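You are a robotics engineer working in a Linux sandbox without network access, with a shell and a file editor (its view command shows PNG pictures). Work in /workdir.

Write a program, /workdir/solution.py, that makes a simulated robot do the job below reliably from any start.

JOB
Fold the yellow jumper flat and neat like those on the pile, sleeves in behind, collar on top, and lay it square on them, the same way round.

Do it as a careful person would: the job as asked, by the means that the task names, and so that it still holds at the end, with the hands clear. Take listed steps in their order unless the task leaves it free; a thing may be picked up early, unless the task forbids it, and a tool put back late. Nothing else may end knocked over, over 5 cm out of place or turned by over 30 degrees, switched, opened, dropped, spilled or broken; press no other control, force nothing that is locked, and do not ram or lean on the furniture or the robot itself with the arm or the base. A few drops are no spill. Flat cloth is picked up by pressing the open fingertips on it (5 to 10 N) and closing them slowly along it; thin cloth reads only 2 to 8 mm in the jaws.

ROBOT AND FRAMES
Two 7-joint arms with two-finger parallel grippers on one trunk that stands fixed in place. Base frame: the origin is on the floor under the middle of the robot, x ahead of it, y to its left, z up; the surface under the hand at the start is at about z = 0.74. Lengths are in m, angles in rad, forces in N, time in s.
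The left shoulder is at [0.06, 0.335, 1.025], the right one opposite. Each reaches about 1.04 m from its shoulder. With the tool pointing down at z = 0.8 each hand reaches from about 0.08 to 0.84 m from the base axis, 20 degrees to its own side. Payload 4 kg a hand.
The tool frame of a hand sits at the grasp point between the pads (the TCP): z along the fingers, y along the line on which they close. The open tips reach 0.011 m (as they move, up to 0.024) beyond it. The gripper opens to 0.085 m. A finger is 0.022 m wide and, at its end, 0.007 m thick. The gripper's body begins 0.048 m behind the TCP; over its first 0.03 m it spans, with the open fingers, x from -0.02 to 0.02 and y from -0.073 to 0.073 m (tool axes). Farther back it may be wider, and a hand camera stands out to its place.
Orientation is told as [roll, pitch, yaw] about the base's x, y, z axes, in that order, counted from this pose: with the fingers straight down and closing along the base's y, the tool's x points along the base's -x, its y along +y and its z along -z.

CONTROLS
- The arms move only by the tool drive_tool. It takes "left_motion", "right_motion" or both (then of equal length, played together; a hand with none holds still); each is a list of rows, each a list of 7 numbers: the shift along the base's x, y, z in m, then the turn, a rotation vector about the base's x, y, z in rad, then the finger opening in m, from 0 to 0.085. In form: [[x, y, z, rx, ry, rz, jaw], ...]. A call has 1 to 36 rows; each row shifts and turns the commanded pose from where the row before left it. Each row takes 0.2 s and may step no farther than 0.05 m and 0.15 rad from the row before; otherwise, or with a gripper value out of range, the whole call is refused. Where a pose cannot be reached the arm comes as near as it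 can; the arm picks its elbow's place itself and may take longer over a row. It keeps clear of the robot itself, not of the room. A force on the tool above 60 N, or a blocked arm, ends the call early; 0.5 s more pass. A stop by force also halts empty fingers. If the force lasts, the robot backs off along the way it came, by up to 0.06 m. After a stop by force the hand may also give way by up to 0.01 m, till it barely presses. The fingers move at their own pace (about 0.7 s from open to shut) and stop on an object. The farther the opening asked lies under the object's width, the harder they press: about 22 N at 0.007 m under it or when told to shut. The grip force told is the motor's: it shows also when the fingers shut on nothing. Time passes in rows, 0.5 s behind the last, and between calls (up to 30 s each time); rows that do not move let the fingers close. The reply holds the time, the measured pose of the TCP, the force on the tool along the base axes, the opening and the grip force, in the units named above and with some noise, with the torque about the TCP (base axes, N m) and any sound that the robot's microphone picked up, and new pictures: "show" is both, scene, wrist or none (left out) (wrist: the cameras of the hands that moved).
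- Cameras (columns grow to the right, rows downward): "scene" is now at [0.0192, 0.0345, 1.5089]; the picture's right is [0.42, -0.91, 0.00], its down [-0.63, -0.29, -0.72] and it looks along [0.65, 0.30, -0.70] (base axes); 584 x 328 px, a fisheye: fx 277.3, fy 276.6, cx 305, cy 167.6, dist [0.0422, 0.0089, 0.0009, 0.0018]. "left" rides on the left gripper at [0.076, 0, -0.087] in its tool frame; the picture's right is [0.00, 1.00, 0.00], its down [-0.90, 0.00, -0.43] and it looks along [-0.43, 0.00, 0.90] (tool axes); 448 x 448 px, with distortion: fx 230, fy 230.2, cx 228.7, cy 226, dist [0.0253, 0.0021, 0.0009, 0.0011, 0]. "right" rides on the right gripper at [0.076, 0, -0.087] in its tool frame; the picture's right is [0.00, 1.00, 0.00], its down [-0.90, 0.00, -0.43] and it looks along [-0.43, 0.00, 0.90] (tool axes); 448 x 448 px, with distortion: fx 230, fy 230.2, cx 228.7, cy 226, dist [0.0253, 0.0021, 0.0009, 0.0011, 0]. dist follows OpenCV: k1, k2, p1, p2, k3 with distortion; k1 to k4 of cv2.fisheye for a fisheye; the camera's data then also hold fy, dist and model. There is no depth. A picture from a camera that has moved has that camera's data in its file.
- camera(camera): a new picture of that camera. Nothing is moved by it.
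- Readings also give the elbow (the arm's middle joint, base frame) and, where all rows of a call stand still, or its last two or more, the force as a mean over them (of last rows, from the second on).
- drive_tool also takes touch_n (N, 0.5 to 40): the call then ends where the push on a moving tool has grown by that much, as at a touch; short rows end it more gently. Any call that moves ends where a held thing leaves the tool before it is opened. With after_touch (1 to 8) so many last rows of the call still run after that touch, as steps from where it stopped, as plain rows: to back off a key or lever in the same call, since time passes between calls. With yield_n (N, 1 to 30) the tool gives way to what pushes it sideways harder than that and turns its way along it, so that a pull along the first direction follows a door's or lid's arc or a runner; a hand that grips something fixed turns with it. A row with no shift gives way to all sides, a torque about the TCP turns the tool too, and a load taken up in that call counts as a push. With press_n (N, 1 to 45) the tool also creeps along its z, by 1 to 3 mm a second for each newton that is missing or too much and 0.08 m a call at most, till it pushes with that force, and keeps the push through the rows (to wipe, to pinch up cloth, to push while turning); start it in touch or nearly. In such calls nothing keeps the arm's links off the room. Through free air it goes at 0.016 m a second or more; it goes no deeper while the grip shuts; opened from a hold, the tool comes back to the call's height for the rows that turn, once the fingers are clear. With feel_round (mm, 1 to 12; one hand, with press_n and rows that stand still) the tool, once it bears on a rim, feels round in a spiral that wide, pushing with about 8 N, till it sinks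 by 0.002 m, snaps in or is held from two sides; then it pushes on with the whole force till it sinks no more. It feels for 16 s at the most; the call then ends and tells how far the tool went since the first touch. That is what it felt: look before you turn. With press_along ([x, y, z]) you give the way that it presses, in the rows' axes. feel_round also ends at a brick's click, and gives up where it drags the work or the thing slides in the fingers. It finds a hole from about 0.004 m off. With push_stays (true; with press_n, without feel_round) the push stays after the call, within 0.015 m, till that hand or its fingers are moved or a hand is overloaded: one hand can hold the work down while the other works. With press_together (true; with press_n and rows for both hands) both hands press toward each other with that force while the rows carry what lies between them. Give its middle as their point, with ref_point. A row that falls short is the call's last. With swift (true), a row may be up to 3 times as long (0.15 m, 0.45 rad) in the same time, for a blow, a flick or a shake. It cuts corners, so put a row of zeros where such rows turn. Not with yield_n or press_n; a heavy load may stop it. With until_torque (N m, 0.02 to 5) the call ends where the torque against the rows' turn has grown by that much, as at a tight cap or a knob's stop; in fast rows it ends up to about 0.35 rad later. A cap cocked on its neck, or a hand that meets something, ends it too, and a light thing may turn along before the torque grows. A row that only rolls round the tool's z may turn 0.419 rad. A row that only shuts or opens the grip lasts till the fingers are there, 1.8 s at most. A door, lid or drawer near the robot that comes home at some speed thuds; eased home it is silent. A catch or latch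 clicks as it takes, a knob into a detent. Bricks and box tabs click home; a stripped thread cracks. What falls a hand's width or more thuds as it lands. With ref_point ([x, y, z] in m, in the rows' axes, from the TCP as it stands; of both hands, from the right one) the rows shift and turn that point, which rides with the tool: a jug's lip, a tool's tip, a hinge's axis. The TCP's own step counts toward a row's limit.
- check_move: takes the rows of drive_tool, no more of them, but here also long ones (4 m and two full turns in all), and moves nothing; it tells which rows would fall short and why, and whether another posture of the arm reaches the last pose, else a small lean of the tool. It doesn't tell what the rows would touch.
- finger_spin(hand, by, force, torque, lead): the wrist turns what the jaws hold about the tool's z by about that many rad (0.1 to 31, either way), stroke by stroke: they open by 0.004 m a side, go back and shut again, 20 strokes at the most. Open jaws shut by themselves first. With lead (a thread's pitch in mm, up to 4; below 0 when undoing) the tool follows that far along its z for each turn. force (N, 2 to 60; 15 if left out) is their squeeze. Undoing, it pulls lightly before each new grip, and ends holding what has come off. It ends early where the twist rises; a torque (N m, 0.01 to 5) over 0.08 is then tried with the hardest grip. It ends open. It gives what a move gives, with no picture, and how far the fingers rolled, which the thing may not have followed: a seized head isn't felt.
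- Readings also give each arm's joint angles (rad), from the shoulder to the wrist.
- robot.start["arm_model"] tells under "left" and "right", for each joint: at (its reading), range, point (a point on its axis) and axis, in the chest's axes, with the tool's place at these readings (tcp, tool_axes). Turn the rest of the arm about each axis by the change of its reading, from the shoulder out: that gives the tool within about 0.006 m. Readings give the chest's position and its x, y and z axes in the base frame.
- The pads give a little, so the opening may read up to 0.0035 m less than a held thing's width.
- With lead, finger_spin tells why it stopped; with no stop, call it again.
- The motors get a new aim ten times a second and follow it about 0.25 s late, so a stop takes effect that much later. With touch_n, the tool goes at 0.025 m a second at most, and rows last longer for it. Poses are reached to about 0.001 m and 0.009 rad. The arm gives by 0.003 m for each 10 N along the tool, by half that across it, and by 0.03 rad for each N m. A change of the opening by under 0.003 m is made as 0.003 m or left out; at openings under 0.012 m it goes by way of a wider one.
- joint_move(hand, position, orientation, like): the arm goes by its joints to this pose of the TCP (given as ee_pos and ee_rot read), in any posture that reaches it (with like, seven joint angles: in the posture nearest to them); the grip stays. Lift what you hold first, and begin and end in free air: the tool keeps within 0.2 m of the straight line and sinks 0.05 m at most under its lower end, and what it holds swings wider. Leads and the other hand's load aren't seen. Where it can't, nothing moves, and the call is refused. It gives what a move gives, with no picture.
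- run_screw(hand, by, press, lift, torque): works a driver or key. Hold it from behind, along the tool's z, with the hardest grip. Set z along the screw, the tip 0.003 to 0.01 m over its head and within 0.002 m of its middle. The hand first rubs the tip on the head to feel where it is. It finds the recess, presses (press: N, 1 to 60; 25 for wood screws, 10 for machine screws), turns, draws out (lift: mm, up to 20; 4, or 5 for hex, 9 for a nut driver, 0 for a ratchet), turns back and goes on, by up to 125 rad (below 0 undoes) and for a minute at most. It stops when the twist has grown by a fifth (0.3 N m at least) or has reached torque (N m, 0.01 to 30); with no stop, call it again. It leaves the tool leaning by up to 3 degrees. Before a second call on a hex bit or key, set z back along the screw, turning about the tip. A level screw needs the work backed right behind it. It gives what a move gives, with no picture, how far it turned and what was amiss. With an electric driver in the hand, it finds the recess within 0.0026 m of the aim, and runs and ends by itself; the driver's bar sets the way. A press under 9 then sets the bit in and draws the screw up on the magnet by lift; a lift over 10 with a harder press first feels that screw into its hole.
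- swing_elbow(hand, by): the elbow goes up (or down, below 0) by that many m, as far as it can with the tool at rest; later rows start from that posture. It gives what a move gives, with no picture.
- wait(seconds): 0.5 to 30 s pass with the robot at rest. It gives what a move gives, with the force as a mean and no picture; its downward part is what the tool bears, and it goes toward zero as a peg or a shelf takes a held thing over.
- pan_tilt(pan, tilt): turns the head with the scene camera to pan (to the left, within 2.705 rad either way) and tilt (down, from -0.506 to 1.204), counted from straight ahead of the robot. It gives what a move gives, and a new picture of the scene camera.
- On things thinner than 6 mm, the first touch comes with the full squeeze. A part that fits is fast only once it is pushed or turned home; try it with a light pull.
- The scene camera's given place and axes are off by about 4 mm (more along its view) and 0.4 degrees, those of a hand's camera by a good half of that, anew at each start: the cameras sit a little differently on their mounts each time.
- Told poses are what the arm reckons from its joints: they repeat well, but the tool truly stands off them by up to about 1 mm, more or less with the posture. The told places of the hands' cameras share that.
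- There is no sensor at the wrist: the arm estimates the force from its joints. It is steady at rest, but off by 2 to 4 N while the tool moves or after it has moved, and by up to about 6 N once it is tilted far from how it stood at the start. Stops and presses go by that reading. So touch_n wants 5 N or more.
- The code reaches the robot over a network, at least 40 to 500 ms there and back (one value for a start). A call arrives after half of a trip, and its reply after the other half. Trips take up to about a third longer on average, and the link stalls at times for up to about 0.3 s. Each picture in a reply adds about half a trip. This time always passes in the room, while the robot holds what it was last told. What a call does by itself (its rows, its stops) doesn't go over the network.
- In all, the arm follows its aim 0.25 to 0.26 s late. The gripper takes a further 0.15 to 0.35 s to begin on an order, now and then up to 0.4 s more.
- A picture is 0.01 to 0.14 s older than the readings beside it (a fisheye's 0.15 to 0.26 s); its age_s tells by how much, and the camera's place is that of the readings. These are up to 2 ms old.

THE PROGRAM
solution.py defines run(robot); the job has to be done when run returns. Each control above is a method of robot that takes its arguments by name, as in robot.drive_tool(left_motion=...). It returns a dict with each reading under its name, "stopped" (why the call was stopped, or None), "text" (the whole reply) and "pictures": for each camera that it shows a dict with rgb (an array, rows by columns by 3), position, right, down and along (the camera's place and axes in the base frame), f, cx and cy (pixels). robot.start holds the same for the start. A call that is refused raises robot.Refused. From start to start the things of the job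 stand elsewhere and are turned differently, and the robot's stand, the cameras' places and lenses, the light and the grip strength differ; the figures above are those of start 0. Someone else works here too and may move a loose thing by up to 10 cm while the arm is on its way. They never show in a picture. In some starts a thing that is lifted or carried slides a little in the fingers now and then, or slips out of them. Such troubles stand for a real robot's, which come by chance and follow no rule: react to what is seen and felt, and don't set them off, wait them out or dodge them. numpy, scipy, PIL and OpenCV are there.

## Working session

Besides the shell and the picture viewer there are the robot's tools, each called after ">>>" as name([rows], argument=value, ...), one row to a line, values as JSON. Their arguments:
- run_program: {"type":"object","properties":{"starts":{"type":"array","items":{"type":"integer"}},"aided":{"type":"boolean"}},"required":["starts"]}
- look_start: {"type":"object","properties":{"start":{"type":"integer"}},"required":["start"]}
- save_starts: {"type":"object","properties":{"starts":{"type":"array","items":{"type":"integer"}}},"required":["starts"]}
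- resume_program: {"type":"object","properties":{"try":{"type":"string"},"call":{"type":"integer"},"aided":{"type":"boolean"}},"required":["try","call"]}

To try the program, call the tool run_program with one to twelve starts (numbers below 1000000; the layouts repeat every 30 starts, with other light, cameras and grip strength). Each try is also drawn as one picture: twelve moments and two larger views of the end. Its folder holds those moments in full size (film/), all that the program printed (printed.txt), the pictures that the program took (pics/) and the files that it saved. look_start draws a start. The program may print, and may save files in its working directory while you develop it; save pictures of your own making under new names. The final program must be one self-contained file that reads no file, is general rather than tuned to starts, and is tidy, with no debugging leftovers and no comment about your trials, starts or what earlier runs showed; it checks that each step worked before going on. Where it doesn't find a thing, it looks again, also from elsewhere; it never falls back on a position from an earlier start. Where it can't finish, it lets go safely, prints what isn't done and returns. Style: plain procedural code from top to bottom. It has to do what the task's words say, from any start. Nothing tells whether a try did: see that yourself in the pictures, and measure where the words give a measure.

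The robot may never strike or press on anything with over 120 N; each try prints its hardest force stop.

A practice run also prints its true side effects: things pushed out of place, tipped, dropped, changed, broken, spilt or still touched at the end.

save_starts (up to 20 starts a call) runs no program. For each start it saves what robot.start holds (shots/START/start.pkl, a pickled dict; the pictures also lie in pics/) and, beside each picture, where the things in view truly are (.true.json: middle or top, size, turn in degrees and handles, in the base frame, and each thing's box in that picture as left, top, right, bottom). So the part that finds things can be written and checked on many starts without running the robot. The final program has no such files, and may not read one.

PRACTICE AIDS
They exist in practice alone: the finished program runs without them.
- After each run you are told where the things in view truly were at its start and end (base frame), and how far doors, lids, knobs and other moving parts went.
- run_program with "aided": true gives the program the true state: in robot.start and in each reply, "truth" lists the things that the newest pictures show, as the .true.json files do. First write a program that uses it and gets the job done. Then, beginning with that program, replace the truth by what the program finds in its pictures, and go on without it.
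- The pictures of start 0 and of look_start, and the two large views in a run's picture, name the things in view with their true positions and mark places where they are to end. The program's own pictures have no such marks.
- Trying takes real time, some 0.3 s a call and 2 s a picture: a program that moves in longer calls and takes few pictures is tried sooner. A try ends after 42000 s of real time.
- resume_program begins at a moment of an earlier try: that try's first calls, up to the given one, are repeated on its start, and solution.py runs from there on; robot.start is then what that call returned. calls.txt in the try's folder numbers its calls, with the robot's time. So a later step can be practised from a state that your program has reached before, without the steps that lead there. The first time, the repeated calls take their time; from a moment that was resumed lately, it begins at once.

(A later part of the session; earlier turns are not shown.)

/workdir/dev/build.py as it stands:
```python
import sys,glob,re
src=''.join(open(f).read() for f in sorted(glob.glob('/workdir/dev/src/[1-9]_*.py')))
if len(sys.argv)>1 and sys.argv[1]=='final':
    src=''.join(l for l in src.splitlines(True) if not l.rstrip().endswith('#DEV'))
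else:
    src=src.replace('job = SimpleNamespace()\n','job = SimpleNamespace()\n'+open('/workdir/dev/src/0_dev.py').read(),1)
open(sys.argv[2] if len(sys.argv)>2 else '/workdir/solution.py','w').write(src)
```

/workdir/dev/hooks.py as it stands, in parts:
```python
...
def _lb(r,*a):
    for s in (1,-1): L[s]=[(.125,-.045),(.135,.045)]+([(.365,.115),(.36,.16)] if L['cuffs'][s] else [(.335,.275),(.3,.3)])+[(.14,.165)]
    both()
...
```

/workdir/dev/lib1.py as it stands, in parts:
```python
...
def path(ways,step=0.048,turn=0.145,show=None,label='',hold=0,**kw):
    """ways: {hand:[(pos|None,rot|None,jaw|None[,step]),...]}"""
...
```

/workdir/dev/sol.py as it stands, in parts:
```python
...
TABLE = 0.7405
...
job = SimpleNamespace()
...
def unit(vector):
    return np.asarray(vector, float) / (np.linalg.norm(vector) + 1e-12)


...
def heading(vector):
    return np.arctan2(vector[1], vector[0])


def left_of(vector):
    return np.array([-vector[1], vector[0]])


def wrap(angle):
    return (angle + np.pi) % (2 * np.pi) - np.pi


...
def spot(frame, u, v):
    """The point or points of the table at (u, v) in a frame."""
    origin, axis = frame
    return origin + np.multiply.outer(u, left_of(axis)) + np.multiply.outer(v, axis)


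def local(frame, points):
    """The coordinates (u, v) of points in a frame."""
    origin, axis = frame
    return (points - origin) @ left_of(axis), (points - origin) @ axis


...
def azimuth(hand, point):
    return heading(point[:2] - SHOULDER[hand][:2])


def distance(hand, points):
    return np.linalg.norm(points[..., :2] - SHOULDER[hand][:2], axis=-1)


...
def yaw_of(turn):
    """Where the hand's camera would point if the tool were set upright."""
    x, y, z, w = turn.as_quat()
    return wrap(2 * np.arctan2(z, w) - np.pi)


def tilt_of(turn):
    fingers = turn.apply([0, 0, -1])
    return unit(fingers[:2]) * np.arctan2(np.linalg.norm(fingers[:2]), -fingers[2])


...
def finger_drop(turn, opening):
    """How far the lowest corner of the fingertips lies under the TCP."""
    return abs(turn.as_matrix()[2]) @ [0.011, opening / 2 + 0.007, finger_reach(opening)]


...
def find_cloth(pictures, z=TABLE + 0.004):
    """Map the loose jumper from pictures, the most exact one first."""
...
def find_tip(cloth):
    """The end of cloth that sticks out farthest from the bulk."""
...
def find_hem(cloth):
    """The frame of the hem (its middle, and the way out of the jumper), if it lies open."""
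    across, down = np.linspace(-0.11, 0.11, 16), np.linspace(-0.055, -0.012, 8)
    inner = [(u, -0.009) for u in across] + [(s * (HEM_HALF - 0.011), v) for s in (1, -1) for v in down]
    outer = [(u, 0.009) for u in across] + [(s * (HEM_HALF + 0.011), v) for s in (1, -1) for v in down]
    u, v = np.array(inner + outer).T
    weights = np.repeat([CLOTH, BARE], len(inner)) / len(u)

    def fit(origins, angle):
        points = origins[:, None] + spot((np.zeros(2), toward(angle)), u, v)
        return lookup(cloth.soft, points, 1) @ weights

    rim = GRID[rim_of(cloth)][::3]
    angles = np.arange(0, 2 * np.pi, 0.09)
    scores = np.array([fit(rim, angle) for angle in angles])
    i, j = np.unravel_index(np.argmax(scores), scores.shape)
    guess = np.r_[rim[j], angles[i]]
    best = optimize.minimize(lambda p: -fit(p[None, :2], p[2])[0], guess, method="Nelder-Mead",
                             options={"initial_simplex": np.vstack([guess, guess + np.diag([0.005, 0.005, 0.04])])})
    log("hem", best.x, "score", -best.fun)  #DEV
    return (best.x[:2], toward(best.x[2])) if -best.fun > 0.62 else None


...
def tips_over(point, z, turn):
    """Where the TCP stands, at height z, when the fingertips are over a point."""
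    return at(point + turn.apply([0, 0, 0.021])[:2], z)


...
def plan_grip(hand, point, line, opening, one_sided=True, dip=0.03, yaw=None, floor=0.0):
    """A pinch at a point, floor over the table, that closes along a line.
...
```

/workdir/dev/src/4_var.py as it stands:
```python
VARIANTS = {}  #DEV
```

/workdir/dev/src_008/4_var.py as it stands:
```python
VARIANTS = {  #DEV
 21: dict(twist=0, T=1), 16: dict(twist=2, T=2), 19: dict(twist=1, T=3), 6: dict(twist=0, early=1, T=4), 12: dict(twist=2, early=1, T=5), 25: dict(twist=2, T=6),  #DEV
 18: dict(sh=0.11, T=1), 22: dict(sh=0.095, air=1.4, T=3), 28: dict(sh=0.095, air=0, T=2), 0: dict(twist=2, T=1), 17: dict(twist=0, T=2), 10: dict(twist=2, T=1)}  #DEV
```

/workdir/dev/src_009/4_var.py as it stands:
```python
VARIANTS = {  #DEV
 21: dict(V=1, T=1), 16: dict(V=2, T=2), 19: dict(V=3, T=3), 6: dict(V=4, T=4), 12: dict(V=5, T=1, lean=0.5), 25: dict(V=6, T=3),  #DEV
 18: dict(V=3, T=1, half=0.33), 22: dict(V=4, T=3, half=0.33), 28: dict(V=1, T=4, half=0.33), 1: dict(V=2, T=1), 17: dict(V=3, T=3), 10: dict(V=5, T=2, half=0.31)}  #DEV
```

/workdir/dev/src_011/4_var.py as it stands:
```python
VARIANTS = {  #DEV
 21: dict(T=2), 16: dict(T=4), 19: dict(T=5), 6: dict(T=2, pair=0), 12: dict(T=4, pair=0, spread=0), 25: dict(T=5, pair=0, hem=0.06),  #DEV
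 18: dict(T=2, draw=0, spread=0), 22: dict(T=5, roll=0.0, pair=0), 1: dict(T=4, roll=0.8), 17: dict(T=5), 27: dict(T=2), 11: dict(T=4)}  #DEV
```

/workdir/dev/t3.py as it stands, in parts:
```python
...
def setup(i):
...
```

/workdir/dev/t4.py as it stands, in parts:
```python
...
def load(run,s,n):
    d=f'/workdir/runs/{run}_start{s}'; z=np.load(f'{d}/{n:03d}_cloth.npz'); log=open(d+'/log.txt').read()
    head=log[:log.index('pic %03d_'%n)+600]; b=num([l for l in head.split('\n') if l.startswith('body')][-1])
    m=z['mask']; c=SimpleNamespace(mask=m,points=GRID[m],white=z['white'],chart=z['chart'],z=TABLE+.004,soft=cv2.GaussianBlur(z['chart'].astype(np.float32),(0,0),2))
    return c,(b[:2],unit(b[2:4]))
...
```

View /workdir/dev/o.png

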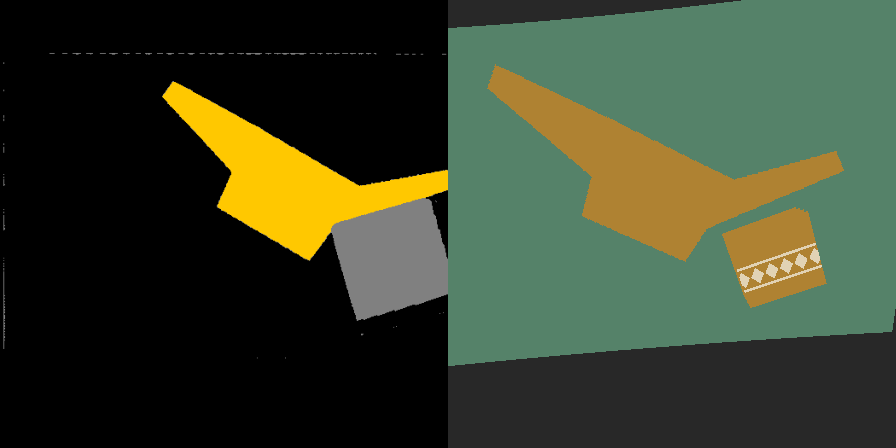

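```bash
cd /workdir/dev; sed -i 's/(.125,-.045),(.135,.045)/(.125,-.045),(.127,.045)/' hooks.py; python3 mock.py 0 3 2>&1 | grep -v '^real'; grep -v '| l\|| r\|  pic\|shift' /tmp/mock/log.txt | head -70
```

```text
the jumper does not lie flat
Not done: the jumper does not lie folded on the pile.
0 t 491 held 314 far {} near {'open_by_cuffs.press_on pile': 0.002, 'open_by_cuffs.close_on pile': 0.002}
The jumper lies folded on the pile.
3 t 348 held 105 far {} near {'open_by_cuffs.press_on pile': -0.009, 'open_by_cuffs.close_on pile': -0.009, 'slide2': 0.29, 'slide3': 0.12, 'lift_packet.press_on pile': 0.003, 'lift_packet.close_on pile': 0.004}
{'layout': 3}
pile (array([0.516, 0.144]), array([0.974, 0.228]))
hem [0.592 0.379 0.176] score 0.6904
body (array([0.417, 0.348]), array([0.985, 0.175])) 0.181 white 0.0
GRIP r 3.0 lean 0.69 yaw off -0.06
place (np.float64(0.9762649254913666), (array([ 0.628, -0.096]), array([-1.,  0.])))
trail 0.72 -0.04
GRIP l 3.0 lean 0.09 yaw off 0.00
place (np.float64(16.520949796096208), (array([0.592, 0.408]), array([ 0.924, -0.383])))
place (np.float64(14.410216399452915), (array([0.364, 0.528]), array([ 0.924, -0.383])))
place (np.float64(12.046105758035743), (array([0.616, 0.42 ]), array([ 0.866, -0.5  ])))
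cuffs (array([0.616, 0.42 ]), array([ 0.866, -0.5  ])) {'left': (0.345, 0.14), 'right': (-0.315, 0.28)}
hem [0.576 0.443 2.613] score 0.9777
body (array([0.759, 0.336]), array([-0.864,  0.504])) 0.213 white 0.0
GRIP l 3.0 lean 0.03 yaw off 0.00 r 3.0 lean 0.39 yaw off 0.00
hem [0.933 0.238 5.764] score 0.9557
body (array([0.615, 0.421]), array([ 0.867, -0.499])) 0.367 white 0.0
GRIP l 3.0 lean 0.15 yaw off 0.00
body [0.615 0.421] [ 0.867 -0.499] moved [0. 0. 0.] 0.7764
side 1 [ 97. 100. 104. 108. 111. 115.]
GRIP l 3.0 lean 0.81 yaw off 0.00
body [0.615 0.421] [ 0.867 -0.499] moved [0. 0. 0.] 0.8172
side 1 [84. 83. 83. 82. 82. 81.]
GRIP l 3.0 lean 0.03 yaw off 0.00
body [0.615 0.421] [ 0.867 -0.499] moved [0. 0. 0.] 0.741
side -1 [ 97. 101. 104. 108. 111. 114.]
GRIP l 3.0 lean 0.30 yaw off 0.00
body [0.615 0.421] [ 0.867 -0.499] moved [0. 0. 0.] 0.87
side -1 [85. 85. 84. 84. 83. 83.]
sleeve 1 [0.255 0.136] left 1.3806
GRIP l 3.0 lean 0.78 yaw off 0.15
body [0.615 0.421] [ 0.867 -0.499] moved [0. 0. 0.] 0.8829
sleeve -1 [-0.247  0.198] left -1.8014
GRIP l 3.0 lean 0.03 yaw off 0.00
body [0.615 0.421] [ 0.867 -0.499] moved [0. 0. 0.] 0.8529
side 1 [83. 84. 84. 85. 85. 85. 86. 85. 84. 84. 83. 83. 82. 81. 81.]
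side -1 [84. 84. 84. 85. 85. 86. 87. 86. 85. 85. 84. 84. 84. 83. 83.]
handier (array([0.773, 0.33 ]), array([ 0.867, -0.499])) (array([0.488, 0.405]), array([ 1.   , -0.022])) 1.1943 0.1742
body [0.304 0.408] [ 1.   -0.02] moved [ 0.    -0.002  0.   ] 0.9362
top 0.182 hem 0.185 [0.082 0.083] draw 0.1 {'left': np.False_, 'right': np.True_}
GRIP r 3.0 lean 0.13 yaw off -0.00
GRIP l 3.0 lean 0.16 yaw off 0.00
packet (array([0.478, 0.404]), array([ 1.   , -0.031])) [0.163 0.178] fill 0.9717 (array([ 0.001, -0.014]), np.float64(-3.133356722394285))
handier (array([0.478, 0.404]), array([ 1.   , -0.031])) (array([0.373, 0.344]), array([ 1.   , -0.031])) 0.6823 0.248
packet (array([0.373, 0.344]), array([ 1.   , -0.031])) [0.163 0.178] fill 0.9711 (array([-0.001, -0.015]), np.float64(3.1402787687119673))
handier (array([0.373, 0.344]), array([ 1.   , -0.031])) (array([0.373, 0.344]), array([ 1.   , -0.031])) 0.1489 0.1489
pile (array([0.516, 0.145]), array([0.974, 0.227]))
GRIP l 3.0 lean 0.17 yaw off 0.00 r 3.0 lean 0.17 yaw off 0.00
hem left left 0.0
hem left right 0.0
lay 0.075 0.7 0.26
final [ 0. -0.] 0.0025 overhang -0.0051 [-0.079  0.079 -0.08   0.079]
truth None
```

```bash
cd /workdir/dev; python3 mock.py 0 2>&1 | grep -v '^real'; grep -v '| l\|| r\|  pic\|shift' /tmp/mock/log.txt | head -22
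```

```text
the jumper does not lie flat
Not done: the jumper does not lie folded on the pile.
0 t 491 held 314 far {} near {'open_by_cuffs.press_on pile': 0.002, 'open_by_cuffs.close_on pile': 0.002}
{'layout': 0}
pile (array([0.54 , 0.083]), array([0.961, 0.277]))
hem [0.618 0.433 0.236] score 0.9197
body (array([0.442, 0.391]), array([0.972, 0.234])) 0.184 white 0.0
GRIP r 3.0 lean 0.87 yaw off -0.30
place (np.float64(1.5692326497421598), (array([0.724, 0.168]), array([ 0.383, -0.924])))
trail 0.72 -0.0403
GRIP l 3.0 lean 0.00 yaw off 0.00
place (np.float64(14.02590163579808), (array([0.616, 0.348]), array([ 0.924, -0.383])))
place (np.float64(10.034129803549442), (array([0.424, 0.468]), array([ 0.866, -0.5  ])))
place (np.float64(8.776371452150958), (array([0.64, 0.36]), array([ 0.866, -0.5  ])))
cuffs (array([0.64, 0.36]), array([ 0.866, -0.5  ])) {'left': (0.345, 0.14), 'right': (-0.315, 0.28)}
hem [0.901 0.483 5.763] score 0.6994
body (array([0.814, 0.533]), array([ 0.868, -0.497])) 0.0 white 0.0
GRIP l 3.0 lean 0.27 yaw off 0.00
place (np.float64(0.2103439634144893), (array([0.412, 0.264]), array([0.131, 0.991])))
trail 0.72 -0.0403
GRIP r 3.0 lean 0.00 yaw off -0.00
place (np.float64(14.035076203999287), (array([0.616, 0.348]), array([ 0.924, -0.383])))
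place (np.float64(10.113649379186576), (array([0.424, 0.468]), array([ 0.866, -0.5  ])))
place (np.float64(8.777910265230293), (array([0.64, 0.36]), array([ 0.866, -0.5  ])))
cuffs (array([0.64, 0.36]), array([ 0.866, -0.5  ])) {'left': (0.345, 0.14), 'right': (-0.315, 0.28)}
```

```bash
cd /workdir/dev; sed -i 's/rim = GRID\[rim_of(cloth)\]\[::3\]/rim = GRID[rim_of(cloth)]/' src/2_vision.py; python3 build.py dev /workdir/dev/sol.py; python3 mock.py 0 2>&1 | grep -v '^real'; grep -v '| l\|| r\|  pic\|shift' /tmp/mock/log.txt | sed -n 12,60p | grep -v '^body'
```

```text
The jumper lies folded on the pile.
0 t 347 held 103 far {} near {'open_by_cuffs.press_on pile': 0.002, 'open_by_cuffs.close_on pile': 0.002, 'slide2': 0.19, 'slide3': 0.11, 'lift_packet.press_on pile': 0.003}
cuffs (array([0.64, 0.36]), array([ 0.866, -0.5  ])) {'left': (0.345, 0.14), 'right': (-0.315, 0.28)}
hem [0.6   0.383 2.613] score 0.9782
GRIP l 3.0 lean 0.03 yaw off -0.00 r 3.0 lean 0.27 yaw off 0.00
hem [0.957 0.178 5.763] score 0.9612
GRIP l 3.0 lean 0.18 yaw off 0.00
side 1 [ 96. 100. 103. 107. 111. 115.]
GRIP l 3.0 lean 0.90 yaw off 0.00
side 1 [84. 83. 83. 82. 82. 81.]
GRIP l 3.0 lean 0.03 yaw off 0.00
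side -1 [ 98. 101. 104. 108. 111. 115.]
GRIP l 3.0 lean 0.42 yaw off 0.00
side -1 [85. 85. 85. 84. 83. 83.]
sleeve 1 [0.254 0.136] left 1.3788
GRIP l 3.0 lean 0.78 yaw off 0.12
sleeve -1 [-0.246  0.2  ] left -1.8524
GRIP l 3.0 lean 0.03 yaw off 0.00
side 1 [83. 83. 84. 84. 84. 85. 85. 85. 84. 83. 83. 83. 82. 82. 81.]
side -1 [84. 84. 85. 86. 86. 87. 87. 87. 86. 85. 85. 84. 84. 84. 83.]
handier (array([0.797, 0.27 ]), array([ 0.866, -0.5  ])) (array([0.617, 0.315]), array([ 0.975, -0.222])) 0.9892 0.1291
top 0.183 hem 0.185 [0.081 0.083] draw 0.18 {'left': np.False_, 'right': np.True_}
GRIP r 3.0 lean 0.14 yaw off 0.00
GRIP l 3.0 lean 0.13 yaw off 0.00
packet (array([0.53 , 0.335]), array([ 0.975, -0.222])) [0.163 0.177] fill 0.9737 (array([ 0.   , -0.015]), np.float64(-3.1373918120117317))
handier (array([0.53 , 0.335]), array([ 0.975, -0.222])) (array([0.425, 0.29 ]), array([ 1.   , -0.024])) 0.5141 0.134
packet (array([0.426, 0.291]), array([ 1.   , -0.022])) [0.163 0.178] fill 0.9742 (array([-0.002, -0.016]), np.float64(3.1403832132979694))
handier (array([0.426, 0.291]), array([ 1.   , -0.022])) (array([0.426, 0.291]), array([ 1.   , -0.022])) 0.0742 0.0742
pile (array([0.54 , 0.083]), array([0.963, 0.271]))
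GRIP l 3.0 lean 0.17 yaw off 0.00 r 3.0 lean 0.17 yaw off 0.00
hem left left 0.0
hem left right 0.0
lay 0.075 0.7 0.2971
final [0.002 0.   ] 0.0043 overhang -0.0048 [-0.079  0.08  -0.081  0.079]
truth None
```

```bash
cd /workdir/runs; for d in 009_* 011_*; do echo $d lays $(grep -c '^lay_by_cuffs' $d/log.txt) trails $(grep -c '^trail\|^length' $d/log.txt) $(grep '^GRIP' $d/log.txt | head -2 | tr '\n' ' ') $(grep -h '^body' $d/log.txt | grep white | sed 's/.*)) //' | tr '\n' ';') $(tail -1 $d/printed.txt); done
```

```text
009_start1 lays 2 trails 1 0.21 white 0.0;0.368 white 0.0; real 3604
009_start10 lays 2 trails 1 0.211 white 0.0;0.373 white 0.0; real 3330
009_start12 lays 2 trails 1 0.209 white 0.0002;0.369 white 0.0002; real 3644
009_start16 lays 2 trails 1 0.207 white 0.0;0.364 white 0.0001; real 2955
009_start17 lays 2 trails 2 0.218 white 0.0;0.365 white 0.0001; real 3478
009_start18 lays 2 trails 1 0.205 white 0.0;0.361 white 0.0; real 2967
009_start19 lays 2 trails 1 0.215 white 0.0001;0.371 white 0.0003; real 2779
009_start21 lays 2 trails 1 0.211 white 0.0002;0.37 white 0.0004; real 3247
009_start22 lays 2 trails 1 0.214 white 0.0003;0.369 white 0.0005; real 3471
009_start25 lays 2 trails 1 0.21 white 0.0;0.369 white 0.0001; real 2629
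009_start28 lays 2 trails 1 0.211 white 0.0;0.369 white 0.0002; real 1483
009_start6 lays 2 trails 1 0.213 white 0.0003;0.358 white 0.0004; real 3505
011_start1 lays 2 trails 1 GRIP r 4.7 lean 0.00 yaw off 0.00 GRIP l 4.0 lean 0.00 yaw off 0.00 0.211 white 0.0;0.371 white 0.0; real 5429
011_start11 lays 2 trails 1 GRIP r 4.7 lean 0.12 yaw off 0.00 GRIP l 4.3 lean 0.24 yaw off 0.00 0.21 white 0.0;0.369 white 0.0001; real 4662
011_start12 lays 2 trails 1 GRIP r 5.9 lean 0.00 yaw off 0.00 GRIP l 4.0 lean 0.00 yaw off 0.00 0.209 white 0.0002;0.369 white 0.0003; real 5587
011_start16 lays 2 trails 1 GRIP r 5.9 lean 0.00 yaw off 0.00 GRIP l 4.3 lean 0.00 yaw off 0.00 0.206 white 0.0;0.368 white 0.0001; real 5510
011_start17 lays 2 trails 1 GRIP l 6.1 lean 0.00 yaw off 0.00 GRIP r 4.8 lean 0.00 yaw off 0.00 0.211 white 0.0;0.364 white 0.0001; real 4953
011_start18 lays 2 trails 1 GRIP r 5.9 lean 0.00 yaw off 0.00 GRIP l 3.9 lean 0.00 yaw off 0.00 0.208 white 0.0;0.362 white 0.0; real 4298
011_start19 lays 2 trails 1 GRIP r 5.5 lean 0.00 yaw off 0.00 GRIP l 4.8 lean 0.00 yaw off 0.00 0.212 white 0.0001;0.371 white 0.0004; real 5274
011_start21 lays 2 trails 1 GRIP r 5.3 lean 0.00 yaw off 0.00 GRIP l 4.6 lean 0.00 yaw off -0.00 0.21 white 0.0001;0.367 white 0.0004; real 5856
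011_start22 lays 2 trails 1 GRIP r 4.7 lean 0.00 yaw off 0.00 GRIP l 3.9 lean 0.00 yaw off 0.00 0.211 white 0.0003;0.366 white 0.0004; real 5751
011_start25 lays 2 trails 1 GRIP r 5.6 lean 0.00 yaw off 0.00 GRIP l 3.9 lean 0.00 yaw off 0.00 0.208 white 0.0;0.367 white 0.0001; real 5941
011_start27 lays 2 trails 1 GRIP r 6.0 lean 0.27 yaw off 0.00 GRIP l 4.4 lean 0.00 yaw off -0.00 0.209 white 0.0;0.366 white 0.0; real 5064
011_start6 lays 2 trails 1 GRIP r 5.7 lean 0.00 yaw off 0.00 GRIP l 4.9 lean 0.00 yaw off 0.00 0.216 white 0.0003;0.362 white 0.0005; real 5699
```

```bash
cd /workdir/dev; cat > t7.py <<'E'
import sys; sys.path.insert(0,'/workdir/dev')
from t3 import *
for i in range(30):
    setup(i); s=pickle.load(open(f'/workdir/shots/{i}/start.pkl','rb'))
    cloth=find_cloth([s['pictures']['scene']])
    if cloth is None: print(i,None); continue
    end=find_tip(cloth); hand="left" if end[0][1] > cloth.points[:, 1].mean() else "right"
    side = 1 if job.pile[1] @ unit(job.pile[0]) > 0 else -1
    tip,axis=end; most=0.9*(distance(hand,tip)<.68); yaw = azimuth(hand, tip) + np.clip(wrap(heading(side * axis) - azimuth(hand, tip)), -most, most)
    g=plan_grip(hand, spot(end, 0, -0.02), left_of(axis), 0.056, False, 0.0, yaw)
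    T=g.turn.as_matrix()@np.diag([-1,1,-1.]); w=.042+.056*.36
    B=np.array([[0,0,.012,.012],[0,w-.02,-.06,.024],[0,.02-w,-.06,.024],[0,0,-.1,.045],[.076,.028,-.097,.02],[.076,-.028,-.097,.02]]+[[0,0,-z,.047] for z in (.16,.22,.28,.31)])
    P=tips_over(g.point,TABLE+finger_drop(g.turn,.056),g.turn)+B[:,:3]@T.T
    u,v=local(job.pile,P[:,:2]); gap=(np.hypot(np.hypot(np.maximum(abs(u)-.1,0),np.maximum(abs(v)-.1,0)),np.maximum(P[:,2]-.791,0))-B[:,3]).min()
    print(i,hand,tip.round(2),'dist %.2f lean %.2f yawoff %.2f gap %.3f'%(distance(hand,tip),np.linalg.norm(tilt_of(g.turn)),wrap(yaw_of(g.turn)-g.yaw),gap))
E
python3 t7.py
```

```text
0 right [0.59 0.35] dist 0.86 lean 0.81 yawoff -0.24 gap 0.039
1 right [0.61 0.07] dist 0.68 lean 0.00 yawoff 0.00 gap 0.190
2 left [0.63 0.03] dist 0.65 lean 0.00 yawoff 0.00 gap 0.215
3 right [0.58 0.3 ] dist 0.83 lean 0.66 yawoff -0.24 gap 0.001
4 right [0.54 0.06] dist 0.62 lean 0.00 yawoff 0.00 gap 0.043
5 left [0.59 0.36] dist 0.53 lean 0.00 yawoff 0.00 gap 0.006
6 right [ 0.57 -0.05] dist 0.58 lean 0.00 yawoff 0.00 gap 0.146
7 right [ 0.68 -0.14] dist 0.65 lean 0.00 yawoff 0.00 gap 0.077
8 right [0.7  0.26] dist 0.87 lean 0.81 yawoff -0.57 gap 0.070
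9 right [0.51 0.39] dist 0.85 lean 0.84 yawoff 0.00 gap 0.008
10 right [0.64 0.01] dist 0.67 lean 0.00 yawoff 0.00 gap 0.073
11 right [0.55 0.2 ] dist 0.72 lean 0.12 yawoff 0.00 gap 0.087
12 right [ 0.52 -0.13] dist 0.50 lean 0.00 yawoff 0.00 gap 0.046
13 right [0.64 0.3 ] dist 0.86 lean 0.75 yawoff -0.81 gap 0.071
14 left [0.56 0.24] dist 0.51 lean 0.00 yawoff 0.00 gap 0.118
15 right [0.64 0.26] dist 0.83 lean 0.78 yawoff -0.09 gap -0.001
16 right [ 0.61 -0.09] dist 0.61 lean 0.00 yawoff 0.00 gap 0.140
17 left [ 0.51 -0.02] dist 0.58 lean 0.00 yawoff 0.00 gap 0.205
18 right [ 0.62 -0.1 ] dist 0.61 lean 0.00 yawoff 0.00 gap 0.050
19 right [ 0.57 -0.15] dist 0.55 lean 0.00 yawoff 0.00 gap 0.081
20 right [0.61 0.38] dist 0.90 lean 0.87 yawoff -0.60 gap 0.093
21 right [ 0.53 -0.1 ] dist 0.52 lean 0.00 yawoff 0.00 gap 0.142
22 right [ 0.47 -0.17] dist 0.44 lean 0.00 yawoff 0.00 gap 0.027
23 right [0.51 0.06] dist 0.60 lean 0.00 yawoff 0.00 gap 0.046
24 right [ 0.73 -0.12] dist 0.70 lean 0.00 yawoff 0.00 gap 0.052
25 right [ 0.58 -0.28] dist 0.52 lean 0.00 yawoff 0.00 gap 0.047
26 right [0.68 0.27] dist 0.87 lean 0.84 yawoff -0.63 gap 0.064
27 right [0.56 0.23] dist 0.75 lean 0.27 yawoff 0.00 gap 0.111
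28 right [ 0.62 -0.13] dist 0.59 lean 0.00 yawoff 0.00 gap 0.010
29 right [0.5  0.29] dist 0.76 lean 0.27 yawoff 0.00 gap 0.168
```

```bash
cd /workdir/dev; echo 'VARIANTS = {2: dict(off=0.025, tries=2), 24: dict(again=1, tries=2)}  #DEV' > src/4_var.py; cp -r src src_012; python3 build.py; python3 -c "import ast;ast.parse(open('/workdir/solution.py').read())"
```

```text
(no output)
```

>>> run_program(starts=[30,33,39,45,50,56,44,35,32,54,37,40], aided=true)

```text
start 30: the program ran to its end; ended at 330 s after 126 calls; force stops 0; side effects: none; picture: runs/012_start30/film.png
truly, at the start (base frame, m): yellow jumper middle [0.524, 0.439, 0.764], its own corners (two of the hem, then the upper outer ends) [[0.544, 0.534, 0.745], [0.606, 0.346, 0.743], [0.545, 0.394, 0.749], [0.469, 0.437, 0.743]], the middle of its top edge [0.591, 0.458, 0.741], 20% lying open; folded yellow jumper middle [0.539, 0.083, 0.778], turned -74.0 degrees; folded yellow jumper middle [0.54, 0.104, 0.753], turned -76.0 degrees
truly, at the end (base frame, m): yellow jumper middle [0.6, 0.359, 0.747], its own corners (two of the hem, then the upper outer ends) [[0.749, 0.583, 0.756], [0.415, 0.136, 0.742], [0.496, 0.393, 0.758], [0.542, 0.489, 0.746]], the middle of its top edge [0.47, 0.449, 0.742], 64% lying open; scarf middle [0.558, -0.4, 0.803], its own corners [[0.786, -0.507, 0.803], [0.792, -0.319, 0.803], [0.334, -0.299, 0.803], [0.328, -0.487, 0.803]], 100% lying open
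a move was stopped: stopped in row 5 (left hand): the held thing left the tool; the commanded pose is now the measured one
a move was stopped: stopped in row 5 (left hand): the held thing left the tool; the commanded pose is now the measured one
a move was stopped: stopped in row 5 (left hand): the held thing left the tool; the commanded pose is now the measured one
a fold did not work
Not done: the jumper does not lie folded on the pile.
real 1854

start 33: the program ran to its end; ended at 396 s after 136 calls; force stops 0; side effects: jumper pile was pushed out of place; picture: runs/012_start33/film.png
truly, at the start (base frame, m): yellow jumper middle [0.499, 0.392, 0.764], its own corners (two of the hem, then the upper outer ends) [[0.509, 0.489, 0.745], [0.59, 0.309, 0.743], [0.525, 0.35, 0.748], [0.444, 0.385, 0.743]], the middle of its top edge [0.563, 0.418, 0.741], 20% lying open; folded yellow jumper middle [0.515, 0.145, 0.778], turned -77.0 degrees; folded yellow jumper middle [0.516, 0.166, 0.753], turned -80.0 degrees
truly, at the end (base frame, m): yellow jumper middle [0.578, 0.409, 0.748], its own corners (two of the hem, then the upper outer ends) [[0.656, 0.644, 0.742], [0.395, 0.181, 0.748], [0.467, 0.412, 0.756], [0.512, 0.508, 0.761]], the middle of its top edge [0.442, 0.482, 0.742], 60% lying open; scarf middle [0.508, -0.4, 0.803], its own corners [[0.736, -0.507, 0.803], [0.742, -0.319, 0.803], [0.284, -0.299, 0.803], [0.278, -0.487, 0.803]], 100% lying open
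a cuff does not show
a cuff does not show
a cuff does not show
a fold did not work
Not done: the jumper does not lie folded on the pile.
real 1948

start 39: the program ran to its end; ended at 510 s after 193 calls; force stops 1, the hardest at 83 N; side effects: none; picture: runs/012_start39/film.png
truly, at the start (base frame, m): yellow jumper middle [0.449, 0.488, 0.764], its own corners (two of the hem, then the upper outer ends) [[0.476, 0.582, 0.745], [0.524, 0.39, 0.743], [0.467, 0.442, 0.748], [0.395, 0.491, 0.743]], the middle of its top edge [0.518, 0.502, 0.741], 20% lying open; folded yellow jumper middle [0.374, 0.22, 0.778], turned -93.0 degrees; folded yellow jumper middle [0.382, 0.227, 0.753], turned -96.0 degrees
truly, at the end (base frame, m): yellow jumper middle [0.689, 0.256, 0.75], its own corners (two of the hem, then the upper outer ends) [[0.793, 0.182, 0.76], [0.821, 0.257, 0.769], [0.561, 0.291, 0.766], [0.581, 0.3, 0.771]], the middle of its top edge [0.508, 0.31, 0.748], 42% lying open; scarf middle [0.458, -0.35, 0.803], its own corners [[0.686, -0.457, 0.803], [0.692, -0.269, 0.803], [0.234, -0.249, 0.803], [0.228, -0.437, 0.803]], 100% lying open
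a move was stopped: stopped in row 3 (right hand): the force on the tool passed its limit at 83 N (the readings are from after the stop); the commanded pose is now the measured one
a pinch took no cloth
a move was stopped: stopped in row 5 (right hand): the held thing left the tool; the commanded pose is now the measured one
a fold did not work
Not done: the jumper does not lie folded on the pile.
real 2559

start 45: the program ran to its end; ended at 327 s after 124 calls; force stops 0; side effects: none; picture: runs/012_start45/film.png
truly, at the start (base frame, m): yellow jumper middle [0.577, 0.363, 0.764], its own corners (two of the hem, then the upper outer ends) [[0.608, 0.456, 0.745], [0.648, 0.262, 0.743], [0.593, 0.317, 0.748], [0.523, 0.368, 0.743]], the middle of its top edge [0.646, 0.374, 0.741], 20% lying open; folded yellow jumper middle [0.571, 0.061, 0.778], turned -72.0 degrees; folded yellow jumper middle [0.572, 0.082, 0.753], turned -75.0 degrees
truly, at the end (base frame, m): yellow jumper middle [0.597, 0.307, 0.749], its own corners (two of the hem, then the upper outer ends) [[0.7, 0.217, 0.76], [0.438, 0.15, 0.746], [0.486, 0.356, 0.755], [0.531, 0.438, 0.753]], the middle of its top edge [0.465, 0.419, 0.742], 51% lying open; scarf middle [0.558, -0.5, 0.803], its own corners [[0.786, -0.607, 0.803], [0.792, -0.419, 0.803], [0.334, -0.399, 0.803], [0.328, -0.587, 0.803]], 100% lying open
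a cuff does not show
a cuff does not show
a cuff does not show
a fold did not work
Not done: the jumper does not lie folded on the pile.
real 1846

start 50: the program ran to its end; ended at 317 s after 124 calls; force stops 0; side effects: none; picture: runs/012_start50/film.png
truly, at the start (base frame, m): yellow jumper middle [0.52, 0.46, 0.764], its own corners (two of the hem, then the upper outer ends) [[0.521, 0.557, 0.745], [0.619, 0.386, 0.743], [0.55, 0.42, 0.748], [0.467, 0.447, 0.743]], the middle of its top edge [0.582, 0.492, 0.741], 20% lying open; folded yellow jumper middle [0.487, 0.026, 0.778], turned -55.0 degrees; folded yellow jumper middle [0.489, 0.042, 0.753], turned -58.0 degrees
truly, at the end (base frame, m): yellow jumper middle [0.587, 0.392, 0.749], its own corners (two of the hem, then the upper outer ends) [[0.723, 0.423, 0.76], [0.643, 0.177, 0.745], [0.459, 0.376, 0.754], [0.477, 0.478, 0.764]], the middle of its top edge [0.408, 0.38, 0.742], 51% lying open; scarf middle [0.458, -0.4, 0.803], its own corners [[0.686, -0.507, 0.803], [0.692, -0.319, 0.803], [0.234, -0.299, 0.803], [0.228, -0.487, 0.803]], 100% lying open
a cuff does not show
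a cuff does not show
a cuff does not show
a fold did not work
Not done: the jumper does not lie folded on the pile.
real 1821

start 56: the program ran to its end; ended at 386 s after 126 calls; force stops 0; side effects: jumper pile was pushed out of place; picture: runs/012_start56/film.png
truly, at the start (base frame, m): yellow jumper middle [0.593, 0.351, 0.764], its own corners (two of the hem, then the upper outer ends) [[0.586, 0.449, 0.745], [0.697, 0.285, 0.743], [0.626, 0.314, 0.749], [0.541, 0.335, 0.743]], the middle of its top edge [0.652, 0.388, 0.741], 20% lying open; folded yellow jumper middle [0.575, -0.008, 0.778], turned -107.0 degrees; folded yellow jumper middle [0.58, -0.003, 0.753], turned -110.0 degrees
truly, at the end (base frame, m): yellow jumper middle [0.624, 0.255, 0.748], its own corners (two of the hem, then the upper outer ends) [[0.792, 0.469, 0.75], [0.439, 0.05, 0.749], [0.504, 0.277, 0.755], [0.546, 0.336, 0.764]], the middle of its top edge [0.485, 0.338, 0.742], 61% lying open; scarf middle [0.558, -0.5, 0.803], its own corners [[0.786, -0.607, 0.803], [0.792, -0.419, 0.803], [0.334, -0.399, 0.803], [0.328, -0.587, 0.803]], 100% lying open
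a move was stopped: stopped in row 1 (left hand): the held thing left the tool; the commanded pose is now the measured one
a move was stopped: stopped in row 4 (left hand): the held thing left the tool; the commanded pose is now the measured one
a move was stopped: stopped in row 5 (left hand): the held thing left the tool; the commanded pose is now the measured one
a fold did not work
Not done: the jumper does not lie folded on the pile.
real 2014

start 44: the program ran to its end; ended at 359 s after 139 calls; force stops 0; side effects: none; picture: runs/012_start44/film.png
truly, at the start (base frame, m): yellow jumper middle [0.644, 0.158, 0.764], its own corners (two of the hem, then the upper outer ends) [[0.644, 0.061, 0.745], [0.544, 0.231, 0.743], [0.613, 0.197, 0.749], [0.697, 0.171, 0.743]], the middle of its top edge [0.582, 0.125, 0.741], 20% lying open
truly, at the end (base frame, m): yellow jumper middle [0.486, 0.069, 0.758], its own corners (two of the hem, then the upper outer ends) [[0.445, 0.114, 0.754], [0.441, 0.057, 0.757], [0.42, 0.078, 0.744], [0.481, 0.012, 0.759]], the middle of its top edge [0.389, 0.034, 0.751], 23% lying open; sealed box of size dots middle [0.27, 0.67, 0.77], turned 95.0 degrees
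the packet is not neat
Not done: the jumper does not lie folded on the pile.
real 2507

start 35: the program ran to its end; ended at 390 s after 156 calls; force stops 0; side effects: none; picture: runs/012_start35/film.png
truly, at the start (base frame, m): yellow jumper middle [0.666, 0.269, 0.764], its own corners (two of the hem, then the upper outer ends) [[0.654, 0.172, 0.745], [0.577, 0.354, 0.743], [0.641, 0.311, 0.749], [0.721, 0.275, 0.743]], the middle of its top edge [0.601, 0.244, 0.741], 20% lying open; folded yellow jumper middle [0.604, 0.484, 0.778], turned 70.0 degrees; folded yellow jumper middle [0.6, 0.48, 0.753], turned 67.0 degrees
truly, at the end (base frame, m): yellow jumper middle [0.6, 0.47, 0.81], its own corners (two of the hem, then the upper outer ends) [[0.587, 0.537, 0.802], [0.556, 0.476, 0.807], [0.568, 0.507, 0.798], [0.582, 0.445, 0.813]], the middle of its top edge [0.506, 0.493, 0.808], 21% lying open; sealed box of size dots middle [0.27, 0.77, 0.77], turned 95.0 degrees; folded yellow jumper middle [0.599, 0.48, 0.778], turned 60.0 degrees; folded yellow jumper middle [0.593, 0.478, 0.753], turned 58.0 degrees
The jumper lies folded on the pile.
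real 2387

start 32: the program ran to its end; ended at 484 s after 189 calls; force stops 0; side effects: none; picture: runs/012_start32/film.png
truly, at the start (base frame, m): yellow jumper middle [0.645, -0.057, 0.764], its own corners (two of the hem, then the upper outer ends) [[0.645, 0.04, 0.745], [0.745, -0.131, 0.743], [0.676, -0.096, 0.749], [0.592, -0.07, 0.743]], the middle of its top edge [0.707, -0.025, 0.741], 20% lying open; folded yellow jumper middle [0.63, -0.343, 0.778], turned -100.0 degrees; folded yellow jumper middle [0.637, -0.337, 0.753], turned -102.0 degrees
truly, at the end (base frame, m): yellow jumper middle [0.617, -0.341, 0.808], its own corners (two of the hem, then the upper outer ends) [[0.677, -0.416, 0.807], [0.688, -0.309, 0.803], [0.636, -0.386, 0.802], [0.653, -0.317, 0.805]], the middle of its top edge [0.704, -0.363, 0.798], 21% lying open; folded yellow jumper middle [0.63, -0.344, 0.778], turned -99.0 degrees
The jumper lies folded on the pile.
real 2656

start 54: the program ran to its end; ended at 386 s after 152 calls; force stops 0; side effects: none; picture: runs/012_start54/film.png
truly, at the start (base frame, m): yellow jumper middle [0.641, -0.032, 0.764], its own corners (two of the hem, then the upper outer ends) [[0.653, 0.065, 0.745], [0.73, -0.117, 0.743], [0.666, -0.074, 0.749], [0.586, -0.038, 0.743]], the middle of its top edge [0.706, -0.007, 0.741], 20% lying open; folded yellow jumper middle [0.662, -0.326, 0.778], turned -57.0 degrees; folded yellow jumper middle [0.662, -0.309, 0.753], turned -60.0 degrees
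truly, at the end (base frame, m): yellow jumper middle [0.57, 0.096, 0.757], its own corners (two of the hem, then the upper outer ends) [[0.628, 0.054, 0.755], [0.587, 0.117, 0.748], [0.591, 0.074, 0.75], [0.632, 0.128, 0.746]], the middle of its top edge [0.673, 0.085, 0.745], 19% lying open
a move was stopped: stopped in row 2 (left hand): the held thing left the tool; the commanded pose is now the measured one
Not done: the jumper does not lie folded on the pile.
real 2323

start 37: the program ran to its end; ended at 412 s after 163 calls; force stops 0; side effects: none; picture: runs/012_start37/film.png
truly, at the start (base frame, m): yellow jumper middle [0.631, -0.039, 0.764], its own corners (two of the hem, then the upper outer ends) [[0.663, 0.053, 0.745], [0.701, -0.141, 0.743], [0.647, -0.086, 0.748], [0.577, -0.034, 0.743]], the middle of its top edge [0.7, -0.028, 0.741], 20% lying open; folded yellow jumper middle [0.595, -0.391, 0.778], turned -77.0 degrees; folded yellow jumper middle [0.596, -0.37, 0.753], turned -80.0 degrees
truly, at the end (base frame, m): yellow jumper middle [0.582, -0.391, 0.807], its own corners (two of the hem, then the upper outer ends) [[0.651, -0.42, 0.806], [0.634, -0.345, 0.803], [0.64, -0.401, 0.799], [0.638, -0.369, 0.798]], the middle of its top edge [0.68, -0.368, 0.796], 21% lying open; folded yellow jumper middle [0.596, -0.391, 0.778], turned -77.0 degrees; folded yellow jumper middle [0.597, -0.37, 0.753], turned -79.0 degrees
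The jumper lies folded on the pile.
real 2482

start 40: the program ran to its end; ended at 363 s after 148 calls; force stops 0; side effects: none; picture: runs/012_start40/film.png
truly, at the start (base frame, m): yellow jumper middle [0.599, 0.133, 0.764], its own corners (two of the hem, then the upper outer ends) [[0.647, 0.218, 0.745], [0.649, 0.021, 0.743], [0.605, 0.085, 0.748], [0.546, 0.149, 0.743]], the middle of its top edge [0.668, 0.131, 0.741], 20% lying open; folded yellow jumper middle [0.593, -0.241, 0.778], turned -63.0 degrees; folded yellow jumper middle [0.592, -0.223, 0.753], turned -66.0 degrees
truly, at the end (base frame, m): yellow jumper middle [0.554, 0.121, 0.756], its own corners (two of the hem, then the upper outer ends) [[0.61, 0.104, 0.751], [0.592, 0.143, 0.749], [0.6, 0.099, 0.754], [0.612, 0.132, 0.745]], the middle of its top edge [0.655, 0.109, 0.746], 21% lying open; scarf middle [0.608, -0.7, 0.803], its own corners [[0.836, -0.807, 0.803], [0.842, -0.619, 0.803], [0.384, -0.599, 0.803], [0.378, -0.787, 0.803]], 100% lying open
a move was stopped: stopped in row 2 (left hand): the held thing left the tool; the commanded pose is now the measured one
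Not done: the jumper does not lie folded on the pile.
real 2262
```

```bash
cd /workdir/runs; for s in 30 33 45 50 56; do echo "== $s"; grep -v '| l\|| r\|  pic\|^shift\|^place\|^truth\|^hem \[' 012_start$s/log.txt | cut -c1-150 | sed -n 4,40p; done
```

```text
== 30
trail 0.72 -0.046
GRIP l 4.7 lean 0.45 yaw off 0.12
cuffs (array([0.424, 0.504]), array([ 0.866, -0.5  ])) {'left': (0.315, 0.28), 'right': (-0.345, 0.14)}
body (array([0.568, 0.381]), array([-0.79 ,  0.614])) 0.216 white 0.0
GRIP l 2.5 lean 0.03 yaw off 0.00 r 2.2 lean 0.36 yaw off 0.00
body (array([0.497, 0.485]), array([ 0.714, -0.7  ])) 0.366 white 0.0
GRIP l 4.0 lean 0.03 yaw off 0.00
body [0.497 0.487] [ 0.714 -0.7  ] moved [ 0.001 -0.001 -0.   ] 0.7188
side 1 [87. 88. 89. 89. 91. 92.]
GRIP l 4.3 lean 0.04 yaw off 0.00
body [0.499 0.486] [ 0.714 -0.7  ] moved [0.    0.002 0.   ] 0.8359
side 1 [87. 86. 85. 86. 87. 90.]
GRIP l 3.2 lean 0.03 yaw off 0.00
body [0.497 0.484] [ 0.72  -0.694] moved [-0.002  0.     0.001] 0.7197
side -1 [117. 123. 120. 127. 125. 122.]
GRIP l 0.0 lean 0.03 yaw off 0.00
GRIP l 0.0 lean 0.09 yaw off 0.00
SETBACK a move was stopped: stopped in row 5 (left hand): the held thing left the tool; the commanded pose is now the measured one
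body [0.497 0.484] [ 0.72  -0.694] moved [0. 0. 0.] 0.8805
SETBACK a move was stopped: stopped in row 5 (left hand): the held thing left the tool; the commanded pose is now the measured one
body [0.497 0.484] [ 0.72  -0.694] moved [0. 0. 0.] 0.949
SETBACK a move was stopped: stopped in row 5 (left hand): the held thing left the tool; the commanded pose is now the measured one
body [0.497 0.484] [ 0.72  -0.694] moved [0. 0. 0.] 0.963
SETBACK a fold did not work
== 33
trail 0.72 0.052
GRIP l 3.9 lean 0.00 yaw off 0.00
cuffs (array([0.352, 0.492]), array([ 0.924, -0.383])) {'left': (0.315, 0.28), 'right': (-0.345, 0.14)}
body (array([0.556, 0.422]), array([-0.883,  0.47 ])) 0.214 white 0.0
GRIP l 2.3 lean 0.03 yaw off 0.00 r 1.6 lean 0.33 yaw off 0.00
body (array([0.458, 0.51 ]), array([ 0.828, -0.561])) 0.366 white 0.0
GRIP l 3.6 lean 0.03 yaw off 0.00
body [0.456 0.512] [ 0.828 -0.561] moved [ 0.001 -0.003 -0.   ] 0.695
side 1 [101. 105. 110. 116. 125. 131.]
GRIP l 2.9 lean 0.18 yaw off 0.00
body [0.456 0.512] [ 0.828 -0.561] moved [0. 0. 0.] 0.8311
side 1 [93. 94. 94. 93. 90. 88.]
GRIP l 3.1 lean 0.03 yaw off 0.00
body [0.456 0.512] [ 0.828 -0.561] moved [0. 0. 0.] 0.755
side -1 [110. 120. 115. 117. 118. 118.]
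GRIP l 4.4 lean 0.03 yaw off 0.00
body [0.456 0.512] [ 0.828 -0.561] moved [0. 0. 0.] 0.8089
side -1 [102. 103.  97.  88.  82.  77.]
GRIP l 2.9 lean 0.03 yaw off 0.00
body [0.456 0.51 ] [ 0.828 -0.561] moved [-0.002  0.001  0.   ] 0.8195
SETBACK a cuff does not show
body [0.456 0.51 ] [ 0.828 -0.561] moved [0. 0. 0.] 0.9871
SETBACK a cuff does not show
body [0.456 0.51 ] [ 0.828 -0.561] moved [0. 0. 0.] 0.9889
SETBACK a cuff does not show
body [0.456 0.51 ] [ 0.828 -0.561] moved [0. 0. 0.] 0.9837
SETBACK a fold did not work
== 45
trail 0.72 0.0033
GRIP l 4.3 lean 0.00 yaw off 0.00
cuffs (array([0.436, 0.468]), array([ 0.866, -0.5  ])) {'left': (0.315, 0.28), 'right': (-0.345, 0.14)}
body (array([0.56 , 0.365]), array([-0.828,  0.561])) 0.217 white 0.0
GRIP l 2.9 lean 0.03 yaw off 0.00 r 2.3 lean 0.24 yaw off -0.00
body (array([0.476, 0.446]), array([ 0.812, -0.584])) 0.37 white 0.0
GRIP l 3.2 lean 0.03 yaw off 0.00
body [0.476 0.446] [ 0.812 -0.584] moved [0. 0. 0.] 0.7284
side 1 [92. 94. 94. 95. 95. 95.]
GRIP l 4.9 lean 0.03 yaw off 0.00
body [0.478 0.446] [ 0.812 -0.584] moved [ 0.001  0.002 -0.   ] 0.8437
side 1 [91. 90. 87. 86. 87. 87.]
GRIP l 3.6 lean 0.03 yaw off 0.00
body [0.476 0.442] [ 0.819 -0.574] moved [-0.002  0.     0.002] 0.7225
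side -1 [119. 125. 112. 117. 131. 133.]
GRIP l 2.0 lean 0.03 yaw off 0.00
body [0.476 0.442] [ 0.819 -0.574] moved [0. 0. 0.] 0.7835
side -1 [94. 94. 95. 91. 89. 85.]
sleeve 1 [0.245 0.16 ] left 1.2869
GRIP l 4.0 lean 0.21 yaw off 0.00
body [0.476 0.442] [ 0.819 -0.574] moved [0. 0. 0.] 0.7663
SETBACK a cuff does not show
body [0.476 0.442] [ 0.819 -0.574] moved [0. 0. 0.] 0.991
SETBACK a cuff does not show
pile (array([0.58 , 0.082]), array([0.918, 0.398]))
body [0.476 0.442] [ 0.819 -0.574] moved [0. 0. 0.] 0.9721
SETBACK a cuff does not show
body [0.476 0.442] [ 0.819 -0.574] moved [0. 0. 0.] 0.9572
SETBACK a fold did not work
== 50
trail 0.72 0.0096
GRIP l 4.8 lean 0.00 yaw off -0.00
cuffs (array([0.328, 0.408]), array([0.991, 0.131])) {'left': (0.315, 0.28), 'right': (-0.315, 0.28)}
body (array([0.509, 0.42 ]), array([-0.98, -0.2 ])) 0.211 white 0.0
GRIP l 3.1 lean 0.07 yaw off 0.00 r 2.9 lean 0.03 yaw off 0.00
body (array([0.407, 0.377]), array([0.966, 0.257])) 0.365 white 0.0
GRIP l 4.3 lean 0.03 yaw off 0.00
body [0.402 0.38 ] [0.967 0.253] moved [ 0.003 -0.003 -0.001] 0.7183
side 1 [101. 107. 111. 115. 118. 125.]
GRIP l 2.9 lean 0.03 yaw off 0.00
body [0.404 0.382] [0.966 0.26 ] moved [0.003 0.002 0.001] 0.8085
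side 1 [92. 90. 85. 83. 82. 80.]
GRIP l 4.1 lean 0.03 yaw off 0.00
body [0.406 0.376] [0.961 0.275] moved [-0.004  0.     0.002] 0.6723
side -1 [ 99. 103. 107. 111. 117. 124.]
GRIP l 2.4 lean 0.03 yaw off 0.00
body [0.406 0.376] [0.961 0.275] moved [0. 0. 0.] 0.8117
side -1 [92. 91. 91. 90. 88. 85.]
sleeve 1 [0.252 0.198] left 1.4767
GRIP l 4.8 lean 0.03 yaw off 0.00
body [0.406 0.376] [0.961 0.275] moved [0. 0. 0.] 0.8039
SETBACK a cuff does not show
body [0.406 0.376] [0.961 0.275] moved [0. 0. 0.] 0.984
SETBACK a cuff does not show
body [0.406 0.376] [0.961 0.275] moved [0. 0. 0.] 0.9818
SETBACK a cuff does not show
body [0.406 0.376] [0.961 0.275] moved [0. 0. 0.] 0.9787
SETBACK a fold did not work
== 56
trail 0.72 0.0511
GRIP l 5.3 lean 0.00 yaw off 0.00
cuffs (array([0.448, 0.372]), array([ 0.866, -0.5  ])) {'left': (0.315, 0.28), 'right': (-0.345, 0.14)}
body (array([0.586, 0.281]), array([-0.844,  0.537])) 0.219 white 0.0
GRIP l 4.3 lean 0.03 yaw off 0.00 r 2.3 lean 0.03 yaw off 0.00
body (array([0.487, 0.348]), array([ 0.847, -0.532])) 0.368 white 0.0
GRIP l 3.3 lean 0.03 yaw off 0.00
body [0.485 0.348] [ 0.847 -0.532] moved [-0.001 -0.002  0.   ] 0.7503
side 1 [89. 90. 91. 92. 93. 94.]
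GRIP l 3.6 lean 0.07 yaw off 0.00
body [0.491 0.35 ] [ 0.84  -0.543] moved [ 0.002  0.004 -0.002] 0.8555
side 1 [90. 90. 88. 88. 90. 92.]
GRIP l 3.6 lean 0.03 yaw off 0.00
body [0.487 0.345] [ 0.847 -0.532] moved [-0.003 -0.001  0.002] 0.7129
side -1 [105. 111. 116. 124. 127. 122.]
SETBACK a move was stopped: stopped in row 1 (left hand): the held thing left the tool; the commanded pose is now the measured one
body [0.487 0.345] [ 0.847 -0.532] moved [0. 0. 0.] 0.9755
GRIP l 41.9 lean 0.03 yaw off 0.00
SETBACK a move was stopped: stopped in row 4 (left hand): the held thing left the tool; the commanded pose is now the measured one
body [0.487 0.345] [ 0.847 -0.532] moved [0. 0. 0.] 0.9276
SETBACK a move was stopped: stopped in row 5 (left hand): the held thing left the tool; the commanded pose is now the measured one
body [0.487 0.345] [ 0.847 -0.532] moved [0. 0. 0.] 0.8722
SETBACK a fold did not work
```

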